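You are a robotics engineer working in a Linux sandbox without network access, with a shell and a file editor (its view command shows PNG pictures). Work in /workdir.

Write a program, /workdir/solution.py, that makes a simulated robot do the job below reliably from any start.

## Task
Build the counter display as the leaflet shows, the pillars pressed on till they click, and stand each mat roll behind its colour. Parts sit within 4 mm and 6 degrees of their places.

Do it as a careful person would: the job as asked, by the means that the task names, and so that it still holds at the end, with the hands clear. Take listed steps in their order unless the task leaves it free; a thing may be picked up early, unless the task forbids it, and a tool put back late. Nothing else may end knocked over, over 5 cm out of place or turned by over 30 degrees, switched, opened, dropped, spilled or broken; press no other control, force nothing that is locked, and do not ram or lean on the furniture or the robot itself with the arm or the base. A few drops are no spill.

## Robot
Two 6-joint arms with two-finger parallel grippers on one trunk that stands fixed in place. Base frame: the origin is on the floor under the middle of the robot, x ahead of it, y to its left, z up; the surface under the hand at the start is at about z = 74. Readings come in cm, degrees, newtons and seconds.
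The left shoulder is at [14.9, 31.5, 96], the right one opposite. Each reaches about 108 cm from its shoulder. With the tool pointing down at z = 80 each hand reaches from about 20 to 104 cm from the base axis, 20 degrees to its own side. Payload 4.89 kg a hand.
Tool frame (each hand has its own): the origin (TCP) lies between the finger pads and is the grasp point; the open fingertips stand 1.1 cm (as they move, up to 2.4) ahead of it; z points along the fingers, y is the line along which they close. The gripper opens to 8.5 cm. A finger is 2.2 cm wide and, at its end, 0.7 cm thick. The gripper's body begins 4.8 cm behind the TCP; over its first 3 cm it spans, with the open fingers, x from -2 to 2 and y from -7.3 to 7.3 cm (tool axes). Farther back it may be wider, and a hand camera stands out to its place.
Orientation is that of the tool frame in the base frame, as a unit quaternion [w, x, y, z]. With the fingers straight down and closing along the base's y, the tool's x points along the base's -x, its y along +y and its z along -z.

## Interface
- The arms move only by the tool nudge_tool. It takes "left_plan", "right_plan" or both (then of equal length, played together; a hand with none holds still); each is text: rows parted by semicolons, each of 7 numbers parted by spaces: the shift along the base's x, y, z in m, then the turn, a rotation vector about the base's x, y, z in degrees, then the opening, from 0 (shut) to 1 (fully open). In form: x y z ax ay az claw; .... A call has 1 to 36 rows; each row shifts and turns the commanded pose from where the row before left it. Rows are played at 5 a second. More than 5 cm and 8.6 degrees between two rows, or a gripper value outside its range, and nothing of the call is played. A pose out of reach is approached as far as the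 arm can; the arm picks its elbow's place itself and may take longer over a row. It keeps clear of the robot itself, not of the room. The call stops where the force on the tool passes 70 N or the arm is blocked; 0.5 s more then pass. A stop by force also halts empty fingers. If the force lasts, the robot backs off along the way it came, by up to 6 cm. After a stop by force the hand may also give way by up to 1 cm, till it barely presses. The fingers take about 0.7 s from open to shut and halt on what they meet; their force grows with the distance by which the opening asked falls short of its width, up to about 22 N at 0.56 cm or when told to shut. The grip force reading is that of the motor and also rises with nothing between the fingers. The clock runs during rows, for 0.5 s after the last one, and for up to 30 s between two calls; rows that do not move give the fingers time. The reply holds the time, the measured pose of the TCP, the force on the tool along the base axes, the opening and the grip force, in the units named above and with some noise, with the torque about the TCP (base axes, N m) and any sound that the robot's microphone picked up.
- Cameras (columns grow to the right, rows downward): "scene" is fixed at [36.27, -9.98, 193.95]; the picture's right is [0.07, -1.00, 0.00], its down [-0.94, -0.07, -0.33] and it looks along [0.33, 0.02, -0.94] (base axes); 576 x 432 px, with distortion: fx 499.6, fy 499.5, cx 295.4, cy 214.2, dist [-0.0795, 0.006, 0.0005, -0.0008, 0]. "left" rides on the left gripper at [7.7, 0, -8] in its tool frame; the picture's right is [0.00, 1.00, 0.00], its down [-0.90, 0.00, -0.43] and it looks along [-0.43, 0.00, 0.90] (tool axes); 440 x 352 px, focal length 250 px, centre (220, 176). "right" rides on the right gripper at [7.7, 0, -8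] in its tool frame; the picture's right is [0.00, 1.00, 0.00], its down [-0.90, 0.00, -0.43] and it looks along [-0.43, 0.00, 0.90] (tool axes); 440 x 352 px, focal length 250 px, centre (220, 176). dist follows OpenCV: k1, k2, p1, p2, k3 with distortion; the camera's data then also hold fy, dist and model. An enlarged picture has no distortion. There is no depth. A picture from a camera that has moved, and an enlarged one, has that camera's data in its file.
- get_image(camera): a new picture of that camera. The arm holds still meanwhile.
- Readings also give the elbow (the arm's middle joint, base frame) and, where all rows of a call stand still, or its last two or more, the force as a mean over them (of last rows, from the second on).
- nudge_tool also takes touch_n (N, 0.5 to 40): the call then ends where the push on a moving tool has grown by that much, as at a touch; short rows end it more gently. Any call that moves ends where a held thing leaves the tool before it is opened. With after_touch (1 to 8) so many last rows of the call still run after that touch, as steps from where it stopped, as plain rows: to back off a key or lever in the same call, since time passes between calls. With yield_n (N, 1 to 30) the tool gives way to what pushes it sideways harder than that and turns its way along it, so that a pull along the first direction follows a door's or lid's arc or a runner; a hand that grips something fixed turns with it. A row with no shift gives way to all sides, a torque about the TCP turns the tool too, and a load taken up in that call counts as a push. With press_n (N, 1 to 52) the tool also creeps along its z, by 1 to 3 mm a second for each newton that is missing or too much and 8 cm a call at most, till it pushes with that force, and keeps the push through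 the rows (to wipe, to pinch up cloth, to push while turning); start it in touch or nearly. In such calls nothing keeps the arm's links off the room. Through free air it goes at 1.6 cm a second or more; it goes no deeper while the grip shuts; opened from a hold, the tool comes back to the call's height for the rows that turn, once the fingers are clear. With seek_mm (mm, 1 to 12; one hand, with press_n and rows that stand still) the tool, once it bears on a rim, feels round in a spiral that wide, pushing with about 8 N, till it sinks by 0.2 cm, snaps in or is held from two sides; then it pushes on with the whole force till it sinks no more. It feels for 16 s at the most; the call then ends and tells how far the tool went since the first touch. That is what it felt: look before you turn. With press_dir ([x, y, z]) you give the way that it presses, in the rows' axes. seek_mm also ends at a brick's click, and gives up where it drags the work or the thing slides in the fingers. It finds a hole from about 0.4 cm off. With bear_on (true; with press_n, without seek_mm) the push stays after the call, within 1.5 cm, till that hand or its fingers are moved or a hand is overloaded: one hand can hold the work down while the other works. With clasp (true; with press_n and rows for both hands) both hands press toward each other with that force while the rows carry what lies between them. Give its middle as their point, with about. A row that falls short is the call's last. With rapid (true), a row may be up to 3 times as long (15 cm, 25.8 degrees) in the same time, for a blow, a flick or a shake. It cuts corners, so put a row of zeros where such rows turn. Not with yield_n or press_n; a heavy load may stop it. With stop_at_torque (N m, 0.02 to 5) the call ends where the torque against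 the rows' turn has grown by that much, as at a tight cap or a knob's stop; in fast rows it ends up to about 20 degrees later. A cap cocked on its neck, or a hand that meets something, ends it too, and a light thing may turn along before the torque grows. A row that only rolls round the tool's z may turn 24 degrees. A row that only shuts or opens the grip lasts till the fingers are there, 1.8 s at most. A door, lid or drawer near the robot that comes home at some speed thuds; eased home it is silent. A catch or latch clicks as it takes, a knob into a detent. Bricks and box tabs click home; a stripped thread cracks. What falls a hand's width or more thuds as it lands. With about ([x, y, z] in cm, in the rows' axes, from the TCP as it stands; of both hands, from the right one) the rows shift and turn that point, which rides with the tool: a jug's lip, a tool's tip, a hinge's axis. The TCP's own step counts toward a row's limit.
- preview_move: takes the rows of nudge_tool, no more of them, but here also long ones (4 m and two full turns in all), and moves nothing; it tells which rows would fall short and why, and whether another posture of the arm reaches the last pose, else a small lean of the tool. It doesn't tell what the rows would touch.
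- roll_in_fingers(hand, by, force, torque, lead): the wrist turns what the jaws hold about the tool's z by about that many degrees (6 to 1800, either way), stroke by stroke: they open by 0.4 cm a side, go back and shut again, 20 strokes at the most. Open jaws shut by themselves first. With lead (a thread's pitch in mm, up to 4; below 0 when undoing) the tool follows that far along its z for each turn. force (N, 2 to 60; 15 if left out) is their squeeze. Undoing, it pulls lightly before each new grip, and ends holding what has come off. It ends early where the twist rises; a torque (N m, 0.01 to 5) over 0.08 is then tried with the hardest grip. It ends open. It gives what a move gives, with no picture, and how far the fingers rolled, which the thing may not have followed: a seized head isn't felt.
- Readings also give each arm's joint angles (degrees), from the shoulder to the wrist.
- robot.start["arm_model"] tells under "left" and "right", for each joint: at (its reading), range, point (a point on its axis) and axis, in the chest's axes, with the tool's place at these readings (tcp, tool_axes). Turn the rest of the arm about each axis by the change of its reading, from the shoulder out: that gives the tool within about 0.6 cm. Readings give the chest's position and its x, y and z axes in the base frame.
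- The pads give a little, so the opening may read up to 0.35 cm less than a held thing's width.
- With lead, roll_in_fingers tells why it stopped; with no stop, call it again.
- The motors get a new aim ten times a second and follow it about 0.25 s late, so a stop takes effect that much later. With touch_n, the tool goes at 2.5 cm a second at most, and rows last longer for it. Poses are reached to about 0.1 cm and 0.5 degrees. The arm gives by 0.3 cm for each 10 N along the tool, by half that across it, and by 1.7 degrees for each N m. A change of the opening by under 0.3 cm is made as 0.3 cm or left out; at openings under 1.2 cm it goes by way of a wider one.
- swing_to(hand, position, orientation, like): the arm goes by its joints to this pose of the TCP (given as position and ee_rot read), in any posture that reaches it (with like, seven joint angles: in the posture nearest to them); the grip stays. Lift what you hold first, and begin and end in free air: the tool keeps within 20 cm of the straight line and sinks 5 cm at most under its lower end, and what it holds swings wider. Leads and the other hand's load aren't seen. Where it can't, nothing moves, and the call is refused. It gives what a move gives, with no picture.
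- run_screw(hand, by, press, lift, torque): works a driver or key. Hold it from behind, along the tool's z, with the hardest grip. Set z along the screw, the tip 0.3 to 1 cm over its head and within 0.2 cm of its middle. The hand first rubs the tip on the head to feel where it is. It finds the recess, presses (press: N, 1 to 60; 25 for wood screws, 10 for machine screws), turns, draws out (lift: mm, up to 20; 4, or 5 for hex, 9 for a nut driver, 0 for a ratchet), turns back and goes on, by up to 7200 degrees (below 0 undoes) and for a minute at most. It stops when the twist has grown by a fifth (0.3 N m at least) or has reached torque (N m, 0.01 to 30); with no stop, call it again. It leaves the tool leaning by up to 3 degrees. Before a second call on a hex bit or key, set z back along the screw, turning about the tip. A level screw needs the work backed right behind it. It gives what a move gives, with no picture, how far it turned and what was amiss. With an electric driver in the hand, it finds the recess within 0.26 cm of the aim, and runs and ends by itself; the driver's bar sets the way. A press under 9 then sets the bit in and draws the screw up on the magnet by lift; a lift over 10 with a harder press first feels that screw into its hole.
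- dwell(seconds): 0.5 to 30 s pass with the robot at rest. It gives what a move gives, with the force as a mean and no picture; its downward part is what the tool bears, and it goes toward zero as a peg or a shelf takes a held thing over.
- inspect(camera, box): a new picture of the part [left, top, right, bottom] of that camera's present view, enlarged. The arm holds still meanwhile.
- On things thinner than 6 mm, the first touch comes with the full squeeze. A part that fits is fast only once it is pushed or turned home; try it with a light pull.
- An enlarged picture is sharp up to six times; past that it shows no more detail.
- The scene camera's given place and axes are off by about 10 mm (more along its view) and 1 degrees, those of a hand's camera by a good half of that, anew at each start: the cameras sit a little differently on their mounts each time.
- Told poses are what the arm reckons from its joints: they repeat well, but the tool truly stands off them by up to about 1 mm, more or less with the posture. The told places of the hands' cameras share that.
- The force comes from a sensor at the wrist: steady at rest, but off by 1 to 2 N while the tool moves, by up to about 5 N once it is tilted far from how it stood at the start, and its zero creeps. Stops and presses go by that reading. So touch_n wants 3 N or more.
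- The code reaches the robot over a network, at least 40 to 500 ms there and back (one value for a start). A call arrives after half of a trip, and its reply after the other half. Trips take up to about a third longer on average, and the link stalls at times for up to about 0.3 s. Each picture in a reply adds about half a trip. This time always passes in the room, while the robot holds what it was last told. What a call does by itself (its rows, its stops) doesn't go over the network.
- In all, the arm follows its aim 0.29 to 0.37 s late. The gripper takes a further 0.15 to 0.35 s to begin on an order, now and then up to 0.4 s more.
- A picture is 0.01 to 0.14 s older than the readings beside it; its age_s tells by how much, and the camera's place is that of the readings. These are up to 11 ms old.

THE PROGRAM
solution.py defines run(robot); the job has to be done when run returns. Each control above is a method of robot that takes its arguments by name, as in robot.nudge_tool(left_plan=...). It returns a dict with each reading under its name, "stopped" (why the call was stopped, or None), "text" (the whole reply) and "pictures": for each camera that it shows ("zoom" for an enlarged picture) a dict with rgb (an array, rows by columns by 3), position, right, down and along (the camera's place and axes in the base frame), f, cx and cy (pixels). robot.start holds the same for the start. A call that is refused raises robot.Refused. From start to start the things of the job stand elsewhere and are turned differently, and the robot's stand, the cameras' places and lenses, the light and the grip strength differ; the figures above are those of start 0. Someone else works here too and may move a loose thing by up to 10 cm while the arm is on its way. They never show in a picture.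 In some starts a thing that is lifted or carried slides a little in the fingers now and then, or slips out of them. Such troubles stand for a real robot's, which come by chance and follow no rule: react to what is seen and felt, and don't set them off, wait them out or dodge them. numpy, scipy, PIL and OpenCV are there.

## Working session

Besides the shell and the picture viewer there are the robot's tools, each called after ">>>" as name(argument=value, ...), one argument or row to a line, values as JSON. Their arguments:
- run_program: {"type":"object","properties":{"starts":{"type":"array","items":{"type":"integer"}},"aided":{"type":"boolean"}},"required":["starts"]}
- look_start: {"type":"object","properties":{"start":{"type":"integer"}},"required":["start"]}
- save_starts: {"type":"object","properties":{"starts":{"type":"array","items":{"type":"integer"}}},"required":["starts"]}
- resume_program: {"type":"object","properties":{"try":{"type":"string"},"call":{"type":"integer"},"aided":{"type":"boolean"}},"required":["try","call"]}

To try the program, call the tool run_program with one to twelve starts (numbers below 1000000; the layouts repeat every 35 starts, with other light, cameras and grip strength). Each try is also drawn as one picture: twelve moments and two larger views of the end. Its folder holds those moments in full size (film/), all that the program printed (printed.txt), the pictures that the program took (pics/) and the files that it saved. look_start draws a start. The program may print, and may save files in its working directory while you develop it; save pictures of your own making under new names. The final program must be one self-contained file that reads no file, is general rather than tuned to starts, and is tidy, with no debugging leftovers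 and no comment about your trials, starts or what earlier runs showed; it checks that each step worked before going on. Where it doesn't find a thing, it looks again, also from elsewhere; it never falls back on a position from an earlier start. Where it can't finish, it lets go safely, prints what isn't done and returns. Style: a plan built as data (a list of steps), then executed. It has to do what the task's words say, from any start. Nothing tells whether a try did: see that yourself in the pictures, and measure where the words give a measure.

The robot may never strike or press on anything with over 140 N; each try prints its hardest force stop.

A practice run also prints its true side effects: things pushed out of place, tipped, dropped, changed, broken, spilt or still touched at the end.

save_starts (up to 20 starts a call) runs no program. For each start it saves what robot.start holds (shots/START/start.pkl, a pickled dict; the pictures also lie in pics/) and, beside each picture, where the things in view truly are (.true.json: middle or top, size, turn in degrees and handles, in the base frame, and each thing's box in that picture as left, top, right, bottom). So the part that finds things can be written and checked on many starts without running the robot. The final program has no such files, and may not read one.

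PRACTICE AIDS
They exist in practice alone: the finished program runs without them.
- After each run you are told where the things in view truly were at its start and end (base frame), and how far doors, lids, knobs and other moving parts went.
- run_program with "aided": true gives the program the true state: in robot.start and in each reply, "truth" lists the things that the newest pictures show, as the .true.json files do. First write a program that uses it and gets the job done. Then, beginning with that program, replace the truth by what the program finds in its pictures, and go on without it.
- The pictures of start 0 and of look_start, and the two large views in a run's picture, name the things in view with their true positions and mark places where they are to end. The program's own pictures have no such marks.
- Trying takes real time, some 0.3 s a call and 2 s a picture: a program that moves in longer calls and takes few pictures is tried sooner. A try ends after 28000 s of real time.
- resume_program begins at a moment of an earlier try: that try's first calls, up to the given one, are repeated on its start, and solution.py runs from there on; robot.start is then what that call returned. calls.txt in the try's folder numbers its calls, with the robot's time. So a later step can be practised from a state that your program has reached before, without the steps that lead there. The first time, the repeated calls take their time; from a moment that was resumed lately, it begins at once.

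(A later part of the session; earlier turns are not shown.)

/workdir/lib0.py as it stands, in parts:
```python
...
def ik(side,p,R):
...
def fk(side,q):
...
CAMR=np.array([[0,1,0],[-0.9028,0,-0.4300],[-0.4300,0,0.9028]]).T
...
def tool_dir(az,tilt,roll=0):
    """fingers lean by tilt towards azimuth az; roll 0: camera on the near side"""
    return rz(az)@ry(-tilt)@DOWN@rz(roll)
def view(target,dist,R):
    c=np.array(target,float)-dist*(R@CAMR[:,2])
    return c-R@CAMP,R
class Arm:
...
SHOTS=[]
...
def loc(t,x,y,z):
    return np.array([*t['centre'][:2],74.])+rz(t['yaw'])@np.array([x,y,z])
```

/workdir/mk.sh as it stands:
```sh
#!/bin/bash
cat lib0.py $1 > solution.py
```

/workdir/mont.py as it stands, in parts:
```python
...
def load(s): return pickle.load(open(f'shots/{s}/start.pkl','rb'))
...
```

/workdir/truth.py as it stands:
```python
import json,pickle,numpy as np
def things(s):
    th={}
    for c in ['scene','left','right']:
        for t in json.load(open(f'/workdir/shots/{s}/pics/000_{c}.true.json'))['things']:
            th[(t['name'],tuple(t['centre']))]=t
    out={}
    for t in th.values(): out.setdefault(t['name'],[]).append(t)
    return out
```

View /workdir/v/a.png

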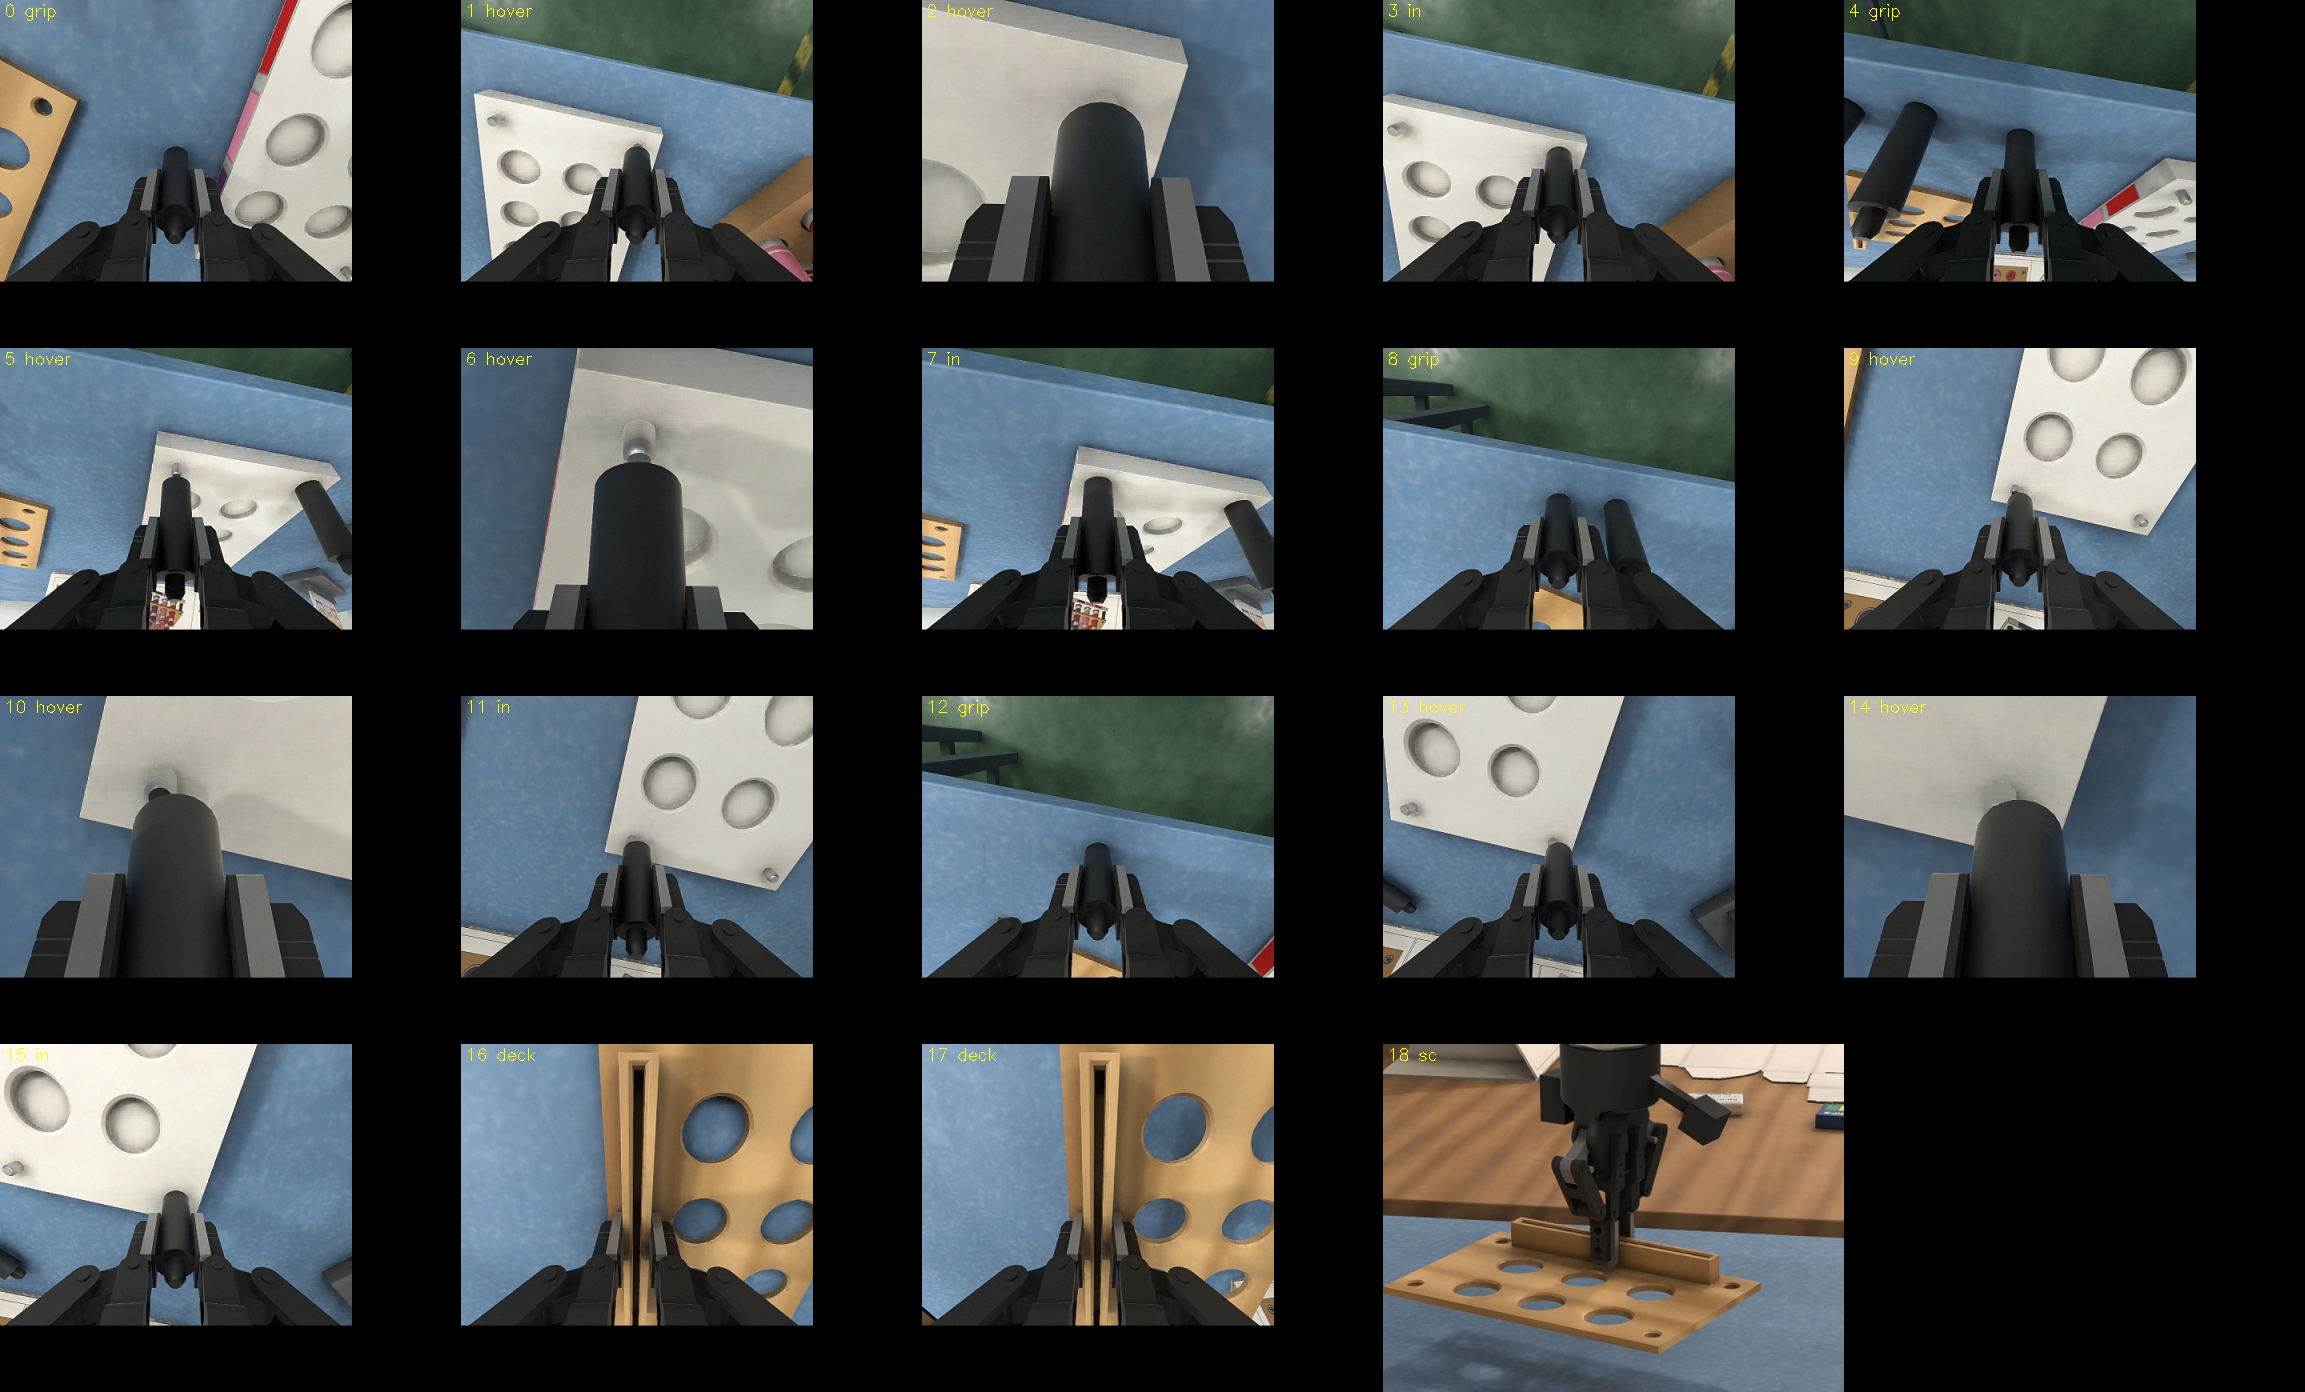

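```bash
mkdir -p /workdir/src; cd /workdir/src; cat > p1_geometry.py <<'E'
"""Builds the counter display: pillars, deck, mat rolls, header card.

Lengths are in cm, angles in degrees, poses are 4 x 4 matrices in the base frame.
"""
from dataclasses import dataclass

import cv2
import numpy as np
from scipy.optimize import least_squares
from scipy.spatial.transform import Rotation


class Trouble(Exception):
    """Something did not go as planned; the step looks again and tries anew."""


# ---------------------------------------------------------------- poses

def shift(x=0.0, y=0.0, z=0.0):
    pose = np.eye(4)
    pose[:3, 3] = x, y, z
    return pose


def turn(x=0.0, y=0.0, z=0.0):
    pose = np.eye(4)
    pose[:3, :3] = cv2.Rodrigues(np.radians([float(x), float(y), float(z)]))[0]
    return pose


def offset(six):
    return shift(*six[:3]) @ turn(*six[3:])


def apply(pose, points):
    return np.asarray(points, float) @ pose[:3, :3].T + pose[:3, 3]


def placed(pose, position):
    pose = pose.copy()
    pose[:3, 3] = position
    return pose


def turn_between(a, b):
    return Rotation.from_matrix(b[:3, :3] @ a[:3, :3].T).as_rotvec(degrees=True)


def distance(a, b):
    return np.linalg.norm(a[:3, 3] - b[:3, 3])


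def yaw_of(pose):
    return np.degrees(np.arctan2(pose[1, 0], pose[0, 0]))


def straight(a, b, step=2.0, sweep=6.0):
    """The poses after a, up to b, on the straight way."""
    way, angle = b[:3, 3] - a[:3, 3], turn_between(a, b)
    count = int(max(1, np.ceil(np.linalg.norm(way) / step), np.ceil(np.linalg.norm(angle) / sweep)))
    return [placed(turn(*angle * k / count) @ a, a[:3, 3] + way * k / count)
            for k in range(1, count + 1)]


inv = np.linalg.inv
UP = np.array([0.0, 0.0, 1.0])
DOWN = turn(y=180)


def pointing(heading, tilt, roll=0.0):
    """The tool with its fingers down, leaning by tilt towards heading."""
    return turn(z=heading) @ turn(y=-tilt) @ DOWN @ turn(z=roll)


# ---------------------------------------------------------------- the robot's shape

SHOULDER = np.array([6.0, -42.0, 96.0])
UPPER_ARM, FOREARM, WRIST_SIDE, WRIST_LINK, HAND_LENGTH = 42.5, 39.2, 13.4, 10.0, 24.2
JOINT_LOW = np.array([-150.0, -80.0, 9.0, -60.0, 14.0, -171.0])
JOINT_HIGH = np.array([150.0, 108.0, 155.0, 265.0, 166.0, 171.0])
MIRROR = {"right": np.eye(4), "left": np.diag([1.0, -1.0, 1.0, 1.0])}
FULL_GAP = 8.5
CAMERA = shift(7.7, 0, -8) @ turn(y=-25.47) @ turn(z=90)


def solve_arm(side, tools):
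    """Joint angles (NaN where out of reach) and the elbow and wrist points for tool poses."""
    mirror = MIRROR[side]
    tools = mirror @ np.reshape(tools, (-1, 4, 4)) @ mirror
    x, z = tools[:, :3, 0], tools[:, :3, 2]
    wrist = tools[:, :3, 3] - HAND_LENGTH * z - SHOULDER
    radius = np.hypot(wrist[:, 0], wrist[:, 1])
    heading = np.arctan2(wrist[:, 1], wrist[:, 0]) - np.arcsin(np.minimum(WRIST_SIDE / radius, 1))
    ahead = np.column_stack([np.cos(heading), np.sin(heading), 0 * heading])
    inward = np.cross(UP, ahead)
    pitch = np.arctan2((z * ahead).sum(1), -z[:, 2])
    link = np.cos(pitch)[:, None] * ahead + np.sin(pitch)[:, None] * UP
    knuckle = wrist - WRIST_LINK * link
    out, up = (knuckle * ahead).sum(1), knuckle[:, 2]
    cosine = (out ** 2 + up ** 2 - UPPER_ARM ** 2 - FOREARM ** 2) / (2 * UPPER_ARM * FOREARM)
    bend = np.arccos(np.clip(cosine, -1, 1))
    lift = np.arctan2(out, up) - np.arctan2(FOREARM * np.sin(bend), UPPER_ARM + FOREARM * np.cos(bend))
    swing = np.arccos(np.clip((z * inward).sum(1), -1, 1))
    roll = np.arctan2(-(np.cross(link, x) * z).sum(1), -(link * x).sum(1))
    joints = np.degrees(np.column_stack([heading, lift, bend, pitch + lift + bend, swing, roll]))
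    joints[((joints < JOINT_LOW) | (joints > JOINT_HIGH)).any(1)] = np.nan
    elbow = UPPER_ARM * (np.sin(lift)[:, None] * ahead + np.cos(lift)[:, None] * UP)
    points = np.stack([elbow, knuckle - WRIST_SIDE * inward, knuckle, wrist], 1) + SHOULDER
    return joints, points @ mirror[:3, :3]


def tool_at(side, joints):
    heading, lift, bend, wrist, swing, roll = joints
    tool = (shift(*SHOULDER) @ turn(z=heading) @ turn(y=lift) @ shift(z=UPPER_ARM)
            @ turn(y=bend) @ shift(0, WRIST_SIDE, FOREARM) @ turn(y=-wrist) @ shift(WRIST_LINK)
            @ turn(x=90 - swing) @ DOWN @ turn(z=roll) @ shift(z=HAND_LENGTH))
    return MIRROR[side] @ tool @ MIRROR[side]


def reachable(side, tools):
    return np.isfinite(solve_arm(side, tools)[0][:, 0])


def fingertip(gap):
    """How far the fingertips stand ahead of the TCP."""
    return np.sqrt(5.72 ** 2 - (gap / 2 - 0.6) ** 2) - 3.29


def hand_balls(gap):
    """The hand as balls (x, y, z, radius) in the tool frame."""
    tip, pad = fingertip(gap), gap / 2
    finger = [(x, pad + y, tip, 0.0) for x in (-1.1, 0, 1.1) for y in (0, 0.7)]
    finger += [(x, pad + 0.65, tip - back, 0.65) for x in (-0.5, 0.5) for back in (1.0, 1.9, 2.8, 3.7)]
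    joint = np.array([pad + 2.1, tip - 4.9])
    elbow = np.array([5.3 + 0.15 * gap, -6.2 - 0.25 * gap])
    links = [(pad + 1.0, tip - 4.5), joint, (2 * joint + elbow) / 3, (joint + 2 * elbow) / 3, elbow]
    finger += [(x, y, z, 1.0) for x in (-0.9, 0.9) for y, z in links]
    finger += [(0, 1.2, -6.7, 1.9), (0, 2.6, -8.8, 1.9), (-4.2, 0.7, -9.3, 1.5)]
    body = [(2.7 * np.cos(a), 2.7 * np.sin(a), -11.3, 1.3) for a in np.arange(8) * np.pi / 4]
    body += [(0, 0, z, 4.1) for z in (-14.0, -17.0, -20.5, -24.0, -26.5)]
    body += [(8.1, 0, -9.9, 2.1), (5.2, 0, -11.4, 1.0)]
    finger = np.array(finger, float)
    return np.vstack([finger, finger * [1, -1, 1, 1], body])


def arm_balls(side, tools, carried):
    """Centres (one set for each pose) and radii of the balls that cover arm, hand and load."""
    tools = np.reshape(tools, (-1, 4, 4))
    elbow, first, second, third = solve_arm(side, tools)[1].transpose(1, 0, 2)
    links = [elbow + (first - elbow) * k for k in np.linspace(0.2, 1.0, 8)]
    links += [first + (second - first) * k for k in (-0.15, 0.35, 0.7, 1.0)]
    links += [second + (third - second) * k for k in (-0.25, 0.5)]
    hand = carried[:, :3] @ tools[:, :3, :3].transpose(0, 2, 1) + tools[:, None, :3, 3]
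    return (np.concatenate([hand, np.stack(links, 1)], 1),
            np.r_[carried[:, 3], np.full(len(links), 4.8)])

E
cd ..; python3 - <<'E'
import sys; sys.path.insert(0,'src')
from p1_geometry import *
import lib0
rng=np.random.default_rng(0)
print(CAMERA.round(3), lib0.CAMR.round(3))
for side in ('left','right'):
  for k in range(3):
    q=np.array([rng.uniform(-30,30),rng.uniform(0,50),rng.uniform(30,100),rng.uniform(80,140),rng.uniform(50,130),rng.uniform(-160,160)])
    T=tool_at(side,q); p,R=lib0.fk(side,np.insert(q,2,0))
    print(abs(T[:3,3]-p).max(),abs(T[:3,:3]-R).max(),abs(solve_arm(side,T)[0]-q).max())
print(len(hand_balls(4)))
E
grep -o "'name': 'leaflet'[^}]*}" -r runs/*/printed.txt | head -2; grep -h -A0 leaflet shots/*/pics/*.true.json | grep -o '"name": "leaflet"[^}]*}' | head
```

```text
[[ 0.    -0.903 -0.43   7.7  ]
 [ 1.     0.     0.     0.   ]
 [ 0.    -0.43   0.903 -8.   ]
 [ 0.     0.     0.     1.   ]] [[ 0.    -0.903 -0.43 ]
 [ 1.     0.     0.   ]
 [ 0.    -0.43   0.903]]
2.842170943040401e-14 1.3877787807814457e-16 7.105427357601002e-14
3.552713678800501e-15 3.3306690738754696e-16 5.684341886080802e-14
1.4210854715202004e-14 2.220446049250313e-16 1.5987211554602254e-14
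1.4210854715202004e-14 3.3306690738754696e-16 1.0302869668521453e-13
1.4210854715202004e-14 2.220446049250313e-16 7.105427357601002e-15
1.4210854715202004e-14 2.7755575615628914e-16 1.4210854715202004e-14
69
```

```bash
cd /workdir; cat > e5.py <<'E'
def P(x,y,z,h,t): return np.array([x,y,z],float),tool_dir(h,t)
def run(robot):
    R=Arm(robot,'right'); L=Arm(robot,'left')
    b=T(robot,'display base')[0]
    truth={}
    def sh(A,tag,*a):
        r=robot.get_image(camera=A.side); pic=dict(r['pictures'][A.side]); pic.update(tag=tag,side=A.side,p=A.p,R=A.R,q=A.q,gap=A.last[A.side+'_finger_gap'],truth=r['truth']); SHOTS.append(pic)
    L.joint([45,55,110],DOWN)
    for A,m in ((R,-1),(L,1)):
        for v in (P(60,25*m,113,0,5),P(77,38*m,111,-90*m,0),P(75,8*m,110,90*m,0)):
            A.joint(*v); sh(A,'survey')
        c=loc(b,0,0,2); ax=np.array([6,42*m]); h=np.degrees(np.arctan2(*(c[:2]-ax)[::-1]))
        for hh,t,roll,d in ((h,12,0,30),(h-m*15,25,m*150,30),(h+m*15,25,-m*150,30),(h,20,80,34),(h,20,-80,34)):
            p,Rr=view(c,d,tool_dir(hh,t,roll)); p=p+4*Rr[:,0]*-1
            if ik(A.side,p,Rr) is None or p[2]<93: print('skip',p); continue
            A.joint(A.p+[0,0,0],A.R) if 0 else None
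            if A.joint(p,Rr): sh(A,'cal')
        A.joint([55,30*m,112],DOWN)
        if m<0: A.joint([45,55*m,110],DOWN)
    pickle.dump(SHOTS,open('shots.pkl','wb'))
E
python3 - <<'E'
from lib0 import *
from truth import things
for s in (1,9,14):
  b=things(s)['display base'][0]
  for side,m in (('right',-1),('left',1)):
    c=loc(b,0,0,2); ax=np.array([6,42*m]); h=np.degrees(np.arctan2(*(c[:2]-ax)[::-1]))
    for hh,t,roll,d in ((h,12,0,30),(h-m*15,25,m*150,30),(h+m*15,25,-m*150,30),(h,20,80,34),(h,20,-80,34)):
        p,Rr=view(c,d,tool_dir(hh,t,roll)); p=p+4*Rr[:,0]*-1; q=ik(side,p,Rr)
        print(s,side,p.round(),None if q is None else q.round())
E
```

```text
1 right [81. -9. 94.] [ 14.  42.   0.  66. 119.  88. -10.]
1 right [ 80. -12.  94.] [   9.   36.    0.   81.  140.   78. -178.]
1 right [78. -7. 94.] [ 17.  37.   0.  81. 143.  93. 157.]
1 right [77. -7. 97.] [ 15.  33.   0.  79. 132.  87.  72.]
1 right [ 79. -13.  97.] [ 11.  33.   0.  79. 132.  85. -93.]
1 left [81. -4. 94.] [ 22.  52.   0.  48. 111.  88.  -9.]
1 left [81. -1. 94.] [  18.   44.    0.   67.  134.   78. -177.]
1 left [78. -5. 94.] [ 25.  45.   0.  67. 137.  94. 158.]
1 left [80.  0. 97.] [ 19.  42.   0.  65. 126.  86. -92.]
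1 left [77. -5. 97.] [ 24.  42.   0.  65. 126.  87.  73.]
9 right [87. 12. 94.] None
9 right [87. 10. 94.] [  22.   60.    0.   37.  120.   79. -175.]
9 right [84. 14. 94.] [ 28.  61.   0.  37. 122.  94. 159.]
9 right [83. 13. 97.] [ 27.  59.   0.  33. 112.  88.  73.]
9 right [86.  8. 97.] [ 23.  59.   0.  33. 112.  86. -90.]
9 left [86. 17. 94.] [  8.  45.   0.  59. 116.  88. -10.]
9 left [85. 20. 94.] [   3.   39.    0.   76.  138.   78. -177.]
9 left [84. 15. 94.] [ 11.  40.   0.  76. 141.  94. 158.]
9 left [84. 21. 97.] [  5.  37.   0.  74. 130.  86. -92.]
9 left [82. 15. 97.] [  9.  37.   0.  74. 130.  87.  72.]
14 right [ 84. -11.  94.] [ 12.  45.   0.  59. 116.  88. -10.]
14 right [ 84. -14.  94.] [   7.   39.    0.   76.  138.   78. -177.]
14 right [82. -9. 94.] [ 15.  40.   0.  76. 141.  94. 158.]
14 right [80. -9. 97.] [ 13.  37.   0.  74. 130.  87.  72.]
14 right [ 82. -15.  97.] [  9.  37.   0.  74. 130.  86. -92.]
14 left [85. -6. 94.] [ 23.  61.   0.  30. 103.  88.  -9.]
14 left [84. -3. 94.] [  18.   51.    0.   56.  129.   79. -176.]
14 left [82. -8. 94.] [ 26.  51.   0.  55. 131.  94. 158.]
14 left [83. -2. 97.] [ 20.  49.   0.  53. 121.  86. -91.]
14 left [80. -7. 97.] [ 24.  49.   0.  53. 121.  87.  73.]
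```

```bash
cd /workdir; sed -i 's/for hh,t,roll,d in ((h,12,0,30).*/for hh,t,roll,d in ((h,22,85,34),(h,18,0,36),(h,22,-85,34),(h,28,-150,34)):/' e5.py; ./mk.sh e5.py
```

```text
(no output)
```

>>> run_program(
  starts=[1,2,3,5,6,9,10,11,14,17,18,22],
  aided=true,
)

```text
start 1: the program ran to its end; ended at 66 s after 32 calls; force stops 0; side effects: none; picture: runs/008_start1/film.png
truly, at the start (base frame, cm): display base middle [85.3, -6.6, 75.5], turned -83.0 degrees; mat roll middle [86.0, 19.9, 82.1], turned 76.0 degrees; mat roll middle [82.1, 12.7, 82.1], turned 126.0 degrees; header card middle [102.0, 22.4, 83.1], turned -93.0 degrees; mat roll middle [78.8, 23.9, 82.1], turned -74.0 degrees; mat roll middle [87.6, 14.3, 82.1], turned 176.0 degrees; hole deck middle [88.1, -35.9, 75.3], turned 19.0 degrees; mat roll middle [84.4, 25.5, 82.1], turned -24.0 degrees; mat roll middle [80.5, 18.3, 82.1], turned 26.0 degrees; pillar middle [68.6, -20.8, 75.0], turned -139.0 degrees; pillar middle [66.2, -28.1, 77.5], turned -81.0 degrees; pillar middle [70.2, -30.1, 77.5], turned -71.0 degrees; pillar middle [68.9, -40.1, 77.5], turned -72.0 degrees; roll holder middle [83.2, 19.1, 75.6], turned -74.0 degrees
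truly, at the end (base frame, cm): display base middle [85.3, -6.6, 75.5], turned -83.0 degrees; mat roll middle [86.0, 19.9, 82.1], turned 76.0 degrees; mat roll middle [82.1, 12.7, 82.1], turned 126.0 degrees; header card middle [102.0, 22.4, 83.1], turned -93.0 degrees; mat roll middle [78.8, 23.9, 82.1], turned -74.0 degrees; mat roll middle [87.6, 14.3, 82.1], turned 176.0 degrees; hole deck middle [88.1, -35.9, 75.3], turned 19.0 degrees; mat roll middle [84.4, 25.5, 82.1], turned -24.0 degrees; mat roll middle [80.5, 18.3, 82.1], turned 26.0 degrees; pillar middle [68.6, -20.8, 75.0], turned -139.0 degrees; pillar middle [66.2, -28.1, 77.5], turned -81.0 degrees; pillar middle [70.2, -30.1, 77.5], turned -71.0 degrees; pillar middle [68.9, -40.1, 77.5], turned -72.0 degrees
left err [ 0.02 -0.06  0.02] [0. 0. 0.] dq [0.1 0.  0.  0.  0.  0.  0.1]
right err [-0.02 -0.01  0.01] [-0.33 -0.04 -0.24] dq [ 0.1  0.   0.   0.  -0.   0.3  0.3]
right err [ 0.05 -0.03 -0.08] [-0.08  0.41  0.16] dq [ 0.   0.4  0.  -0.5 -0.6  0.1 -0.2]
right err [0.   0.04 0.01] [-0.08  0.24  0.16] dq [ 0.   0.3  0.  -0.5 -0.5  0.   0. ]
right err [ 0.05 -0.04  0.04] [ 0.3  -0.08  0.02] dq [-0.1 -0.   0.   0.1  0.1 -0.3 -0.1]
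right err [-0.04  0.04  0.01] [ 0.22 -0.19 -0.07] dq [-0.  -0.1  0.   0.3  0.4 -0.1  0.2]
right err [-0.03 -0.04 -0.05] [-0.28 -0.29  0.12] dq [ 0.  -0.1  0.   0.2  0.3  0.3 -0.2]
right err [-0.    0.02  0.02] [-0.17  0.33 -0.2 ] dq [ 0.1  0.1  0.  -0.2 -0.5  0.3  0.2]
right err [ 0.03 -0.03  0.  ] [-0.34  0.11  0.  ] dq [ 0.1  0.1  0.  -0.1 -0.1  0.3  0.1]
right err [-0.01  0.02  0.  ] [-0.11  0.    0.11] dq [ 0.1 -0.1  0.   0.1  0.   0.1 -0. ]
left err [ 0.   -0.02 -0.05] [0.23 0.07 0.01] dq [ 0.1  0.1  0.  -0.1 -0.   0.3  0.1]
left err [-0.03  0.04 -0.01] [-0.    0.49  0.16] dq [-0.1  0.3  0.  -0.5 -0.7  0.   0. ]
left err [ 0.04  0.03 -0.03] [ 0.24  0.41 -0.16] dq [ 0.   0.4  0.  -0.8 -0.8  0.2  0. ]
left err [-0.08 -0.03  0.04] [ 0.33 -0.04  0.25] dq [ 0.2 -0.   0.  -0.1 -0.2  0.4  0.3]
left err [0.09 0.04 0.04] [ 0.04 -0.54 -0.07] dq [-0.  -0.   0.   0.2  0.5  0.2 -0.1]
left err [-0.02  0.02 -0.03] [-0.36 -0.25  0.02] dq [-0.1 -0.2  0.   0.5  0.7 -0.3  0.1]
left err [-0.04 -0.04  0.02] [-0.17 -0.18 -0.16] dq [-0.  -0.1  0.   0.2  0.3 -0.2  0. ]
left err [ 0.01 -0.02 -0.03] [ 0.34 -0.34  0.  ] dq [ 0.1 -0.1  0.   0.3  0.4  0.3  0.1]

start 2: the program ran to its end; ended at 63 s after 32 calls; force stops 0; side effects: none; picture: runs/008_start2/film.png
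truly, at the start (base frame, cm): display base middle [79.9, -3.4, 75.5], turned 177.0 degrees; mat roll middle [86.6, 26.5, 82.1], turned 70.0 degrees; mat roll middle [81.8, 19.8, 82.1], turned 120.0 degrees; header card middle [104.3, 24.0, 83.1], turned -92.0 degrees; mat roll middle [79.9, 31.2, 82.1], turned -80.0 degrees; mat roll middle [87.5, 20.8, 82.1], turned 170.0 degrees; hole deck middle [91.8, -26.8, 75.3], turned 91.0 degrees; mat roll middle [85.6, 32.2, 82.1], turned -30.0 degrees; mat roll middle [80.8, 25.5, 82.1], turned 20.0 degrees; pillar middle [71.2, -17.7, 75.0], turned 129.0 degrees; pillar middle [76.4, -29.7, 77.5], turned -123.0 degrees; pillar middle [79.4, -34.6, 77.5], turned -92.0 degrees; pillar middle [66.7, -25.1, 77.5], turned -90.0 degrees
truly, at the end (base frame, cm): display base middle [79.9, -3.4, 75.5], turned 177.0 degrees; mat roll middle [86.6, 26.5, 82.1], turned 70.0 degrees; mat roll middle [81.8, 19.8, 82.1], turned 120.0 degrees; header card middle [104.3, 24.0, 83.1], turned -92.0 degrees; mat roll middle [79.9, 31.2, 82.1], turned -80.0 degrees; mat roll middle [87.5, 20.8, 82.1], turned 170.0 degrees; hole deck middle [91.8, -26.8, 75.3], turned 91.0 degrees; mat roll middle [85.6, 32.2, 82.1], turned -30.0 degrees; mat roll middle [80.8, 25.5, 82.1], turned 20.0 degrees; pillar middle [71.2, -17.7, 75.0], turned 129.0 degrees; pillar middle [76.4, -29.7, 77.5], turned -123.0 degrees; pillar middle [79.4, -34.6, 77.5], turned -92.0 degrees; pillar middle [66.7, -25.1, 77.5], turned -90.0 degrees
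left err [0.05 0.02 0.04] [0.11 0.   0.  ] dq [ 0.1  0.1  0.  -0.1  0.   0.1  0.1]
right err [-0.01 -0.01 -0.01] [-0.11  0.3  -0.12] dq [ 0.1  0.1  0.  -0.2 -0.3  0.2  0.2]
right err [-0.03 -0.01  0.01] [ 0.16 -0.    0.16] dq [-0.1 -0.   0.   0.2  0.  -0.2 -0.3]
right err [ 0.01  0.06 -0.03] [-0.32 -0.32 -0.16] dq [ 0.1 -0.1  0.   0.2  0.3  0.3  0.3]
right err [-0.05 -0.09  0.05] [-0.01  0.15 -0.13] dq [-0.  -0.1  0.  -0.1 -0.3  0.   0.1]
right err [ 0.11  0.01 -0.  ] [-0.33  0.14  0.15] dq [ 0.1  0.2  0.  -0.5 -0.5  0.3 -0.2]
right err [-0.08  0.02 -0.07] [-0.1   0.14  0.1 ] dq [ 0.  -0.1  0.   0.1 -0.   0.1 -0.2]
right err [ 0.04  0.   -0.03] [-0.04  0.12 -0.06] dq [-0.   0.1  0.  -0.3 -0.4 -0.   0. ]
right err [ 0.03 -0.03  0.04] [0.23 0.11 0.  ] dq [-0.2  0.1  0.  -0.1 -0.2 -0.2 -0.2]
right err [-0.07  0.01 -0.03] [-0.46 -0.23  0.11] dq [ 0.1 -0.3  0.   0.4  0.5  0.2 -0. ]
left err [-0.07 -0.06 -0.02] [-0.1  -0.16 -0.23] dq [ 0.1 -0.2  0.   0.2  0.2 -0.1 -0.1]
left err [ 0.05  0.1  -0.01] [0.32 0.16 0.4 ] dq [ 0.   0.2  0.  -0.3 -0.3  0.3  0.4]
left err [-0.05  0.   -0.01] [ 0.41  0.24 -0.49] dq [ 0.1  0.3  0.  -0.6 -0.6  0.3 -0.4]
left err [ 0.01 -0.07  0.03] [0.11 0.09 0.26] dq [ 0.2  0.1  0.  -0.3 -0.3  0.3  0.4]
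left err [0.   0.08 0.02] [ 0.05  0.28 -0.18] dq [-0.1  0.1  0.  -0.2 -0.4 -0.1 -0.3]
left err [ 0.03 -0.02  0.01] [0.13 0.02 0.24] dq [ 0.1  0.1  0.  -0.3 -0.2  0.3  0.2]
left err [ 0.   -0.04 -0.02] [-0.03  0.01 -0.19] dq [ 0.   0.1  0.  -0.1 -0.1 -0.1 -0.1]
left err [-0.04  0.   -0.03] [-0.11 -0.11  0.  ] dq [-0.1 -0.1  0.   0.2  0.1 -0.1 -0.1]

start 3: the program ran to its end; ended at 64 s after 32 calls; force stops 0; side effects: none; picture: runs/008_start3/film.png
truly, at the start (base frame, cm): display base middle [82.8, -5.4, 75.5], turned 42.0 degrees; mat roll middle [75.5, 25.1, 82.1], turned 42.0 degrees; mat roll middle [68.2, 21.3, 82.1], turned 92.0 degrees; header card middle [99.6, 22.1, 83.1], turned -114.0 degrees; mat roll middle [71.7, 32.4, 82.1], turned -108.0 degrees; mat roll middle [73.7, 19.6, 82.1], turned 142.0 degrees; hole deck middle [83.9, -34.5, 75.3], turned -36.0 degrees; mat roll middle [77.2, 30.6, 82.1], turned -58.0 degrees; mat roll middle [70.0, 26.8, 82.1], turned -8.0 degrees; pillar middle [64.0, -10.4, 77.5], turned -86.0 degrees; pillar middle [63.5, -19.8, 77.5], turned -69.0 degrees; pillar middle [66.0, -29.1, 77.5], turned -64.0 degrees; pillar middle [67.0, -35.0, 77.5], turned -80.0 degrees; roll holder middle [72.7, 26.0, 75.6], turned -108.0 degrees
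truly, at the end (base frame, cm): display base middle [82.8, -5.4, 75.5], turned 42.0 degrees; mat roll middle [75.5, 25.1, 82.1], turned 42.0 degrees; mat roll middle [68.2, 21.3, 82.1], turned 92.0 degrees; header card middle [99.6, 22.1, 83.1], turned -114.0 degrees; mat roll middle [71.7, 32.4, 82.1], turned -108.0 degrees; mat roll middle [73.7, 19.6, 82.1], turned 142.0 degrees; hole deck middle [83.9, -34.5, 75.3], turned -36.0 degrees; mat roll middle [77.2, 30.6, 82.1], turned -58.0 degrees; mat roll middle [70.0, 26.8, 82.1], turned -8.0 degrees; pillar middle [64.0, -10.4, 77.5], turned -86.0 degrees; pillar middle [63.5, -19.8, 77.5], turned -69.0 degrees; pillar middle [66.0, -29.1, 77.5], turned -64.0 degrees; pillar middle [67.0, -35.0, 77.5], turned -80.0 degrees; roll holder middle [72.7, 26.0, 75.6], turned -108.0 degrees
left err [-0.01  0.01  0.04] [-0.11  0.    0.  ] dq [-0.   0.   0.  -0.1 -0.1 -0.1 -0. ]
right err [0.03 0.07 0.03] [-0.1  -0.04 -0.23] dq [ 0.2  0.1  0.  -0.2 -0.1  0.2  0.3]
right err [-0.02 -0.11 -0.09] [0.08 0.24 0.08] dq [-0.2  0.2  0.  -0.2 -0.4 -0.1 -0.3]
right err [-0.03  0.13  0.07] [0.08 0.08 0.08] dq [ 0.   0.1  0.  -0.3 -0.3 -0.2 -0.1]
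right err [-0.02 -0.08 -0.01] [-0.02 -0.05  0.17] dq [-0.1 -0.   0.   0.1 -0.  -0.  -0.2]
right err [0.03 0.03 0.04] [-0.24  0.02 -0.37] dq [ 0.2  0.1  0.  -0.1 -0.1  0.4  0.4]
right err [-0.02 -0.09 -0.05] [-0.15  0.16  0.25] dq [-0.1  0.   0.  -0.  -0.3 -0.1 -0.4]
right err [0.03 0.01 0.03] [ 0.01  0.04 -0.32] dq [ 0.   0.   0.  -0.   0.   0.1  0.3]
right err [-0.02  0.03 -0.03] [-0.11 -0.11  0.11] dq [ 0.1 -0.   0.   0.1  0.1  0.1  0. ]
right err [0.07 0.   0.03] [-0.11 -0.23  0.23] dq [ 0.1  0.   0.   0.   0.1  0.  -0.1]
left err [ 0.02 -0.08 -0.04] [0.23 0.07 0.01] dq [ 0.2  0.1  0.  -0.1 -0.   0.3  0.2]
left err [-0.03  0.1  -0.04] [-0.    0.16 -0.  ] dq [-0.1  0.1  0.  -0.  -0.2  0.  -0.2]
left err [-0.01 -0.07  0.02] [ 0.24  0.08 -0.08] dq [ 0.1  0.2  0.  -0.5 -0.4  0.1  0. ]
left err [0.01 0.04 0.03] [ 0.21 -0.22 -0.09] dq [ 0.1  0.   0.  -0.   0.1  0.2 -0.2]
left err [ 0.06 -0.    0.03] [-0.06  0.09  0.3 ] dq [ 0.   0.1  0.  -0.1 -0.1  0.   0.3]
left err [-0.04  0.02 -0.06] [ 0.08 -0.33  0.02] dq [ 0.1 -0.   0.   0.3  0.4  0.2 -0. ]
left err [-0.02 -0.    0.02] [-0.16  0.07 -0.  ] dq [-0.  -0.   0.   0.   0.1 -0.   0. ]
left err [0.02 0.01 0.02] [-0.23  0.23 -0.34] dq [-0.1  0.1  0.  -0.2 -0.3 -0.2 -0.4]

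start 5: the program ran to its end; ended at 63 s after 32 calls; force stops 0; side effects: none; picture: runs/008_start5/film.png
truly, at the start (base frame, cm): display base middle [82.7, 4.9, 75.5], turned 132.0 degrees; mat roll middle [81.0, 37.3, 82.1], turned 71.0 degrees; mat roll middle [76.4, 30.6, 82.1], turned 121.0 degrees; header card middle [99.1, 34.1, 83.1], turned -110.0 degrees; mat roll middle [74.3, 42.0, 82.1], turned -79.0 degrees; mat roll middle [82.1, 31.6, 82.1], turned 171.0 degrees; hole deck middle [79.1, -31.3, 75.3], turned -82.0 degrees; mat roll middle [80.0, 43.0, 82.1], turned -29.0 degrees; mat roll middle [75.3, 36.3, 82.1], turned 21.0 degrees; pillar middle [63.4, -3.7, 75.0], turned -150.0 degrees; pillar middle [68.3, -14.4, 77.5], turned -74.0 degrees; pillar middle [64.2, -22.7, 75.0], turned -171.0 degrees; pillar middle [61.9, -16.4, 77.5], turned -110.0 degrees
truly, at the end (base frame, cm): display base middle [82.7, 4.9, 75.5], turned 132.0 degrees; mat roll middle [81.0, 37.3, 82.1], turned 71.0 degrees; mat roll middle [76.4, 30.6, 82.1], turned 121.0 degrees; header card middle [99.1, 34.1, 83.1], turned -110.0 degrees; mat roll middle [74.3, 42.0, 82.1], turned -79.0 degrees; mat roll middle [82.1, 31.6, 82.1], turned 171.0 degrees; hole deck middle [79.1, -31.3, 75.3], turned -82.0 degrees; mat roll middle [80.0, 43.0, 82.1], turned -29.0 degrees; mat roll middle [75.3, 36.3, 82.1], turned 21.0 degrees; pillar middle [63.4, -3.7, 75.0], turned -150.0 degrees; pillar middle [68.3, -14.4, 77.5], turned -74.0 degrees; pillar middle [64.2, -22.7, 75.0], turned -171.0 degrees; pillar middle [61.9, -16.4, 77.5], turned -110.0 degrees; roll holder middle [78.2, 36.8, 75.6], turned -79.0 degrees
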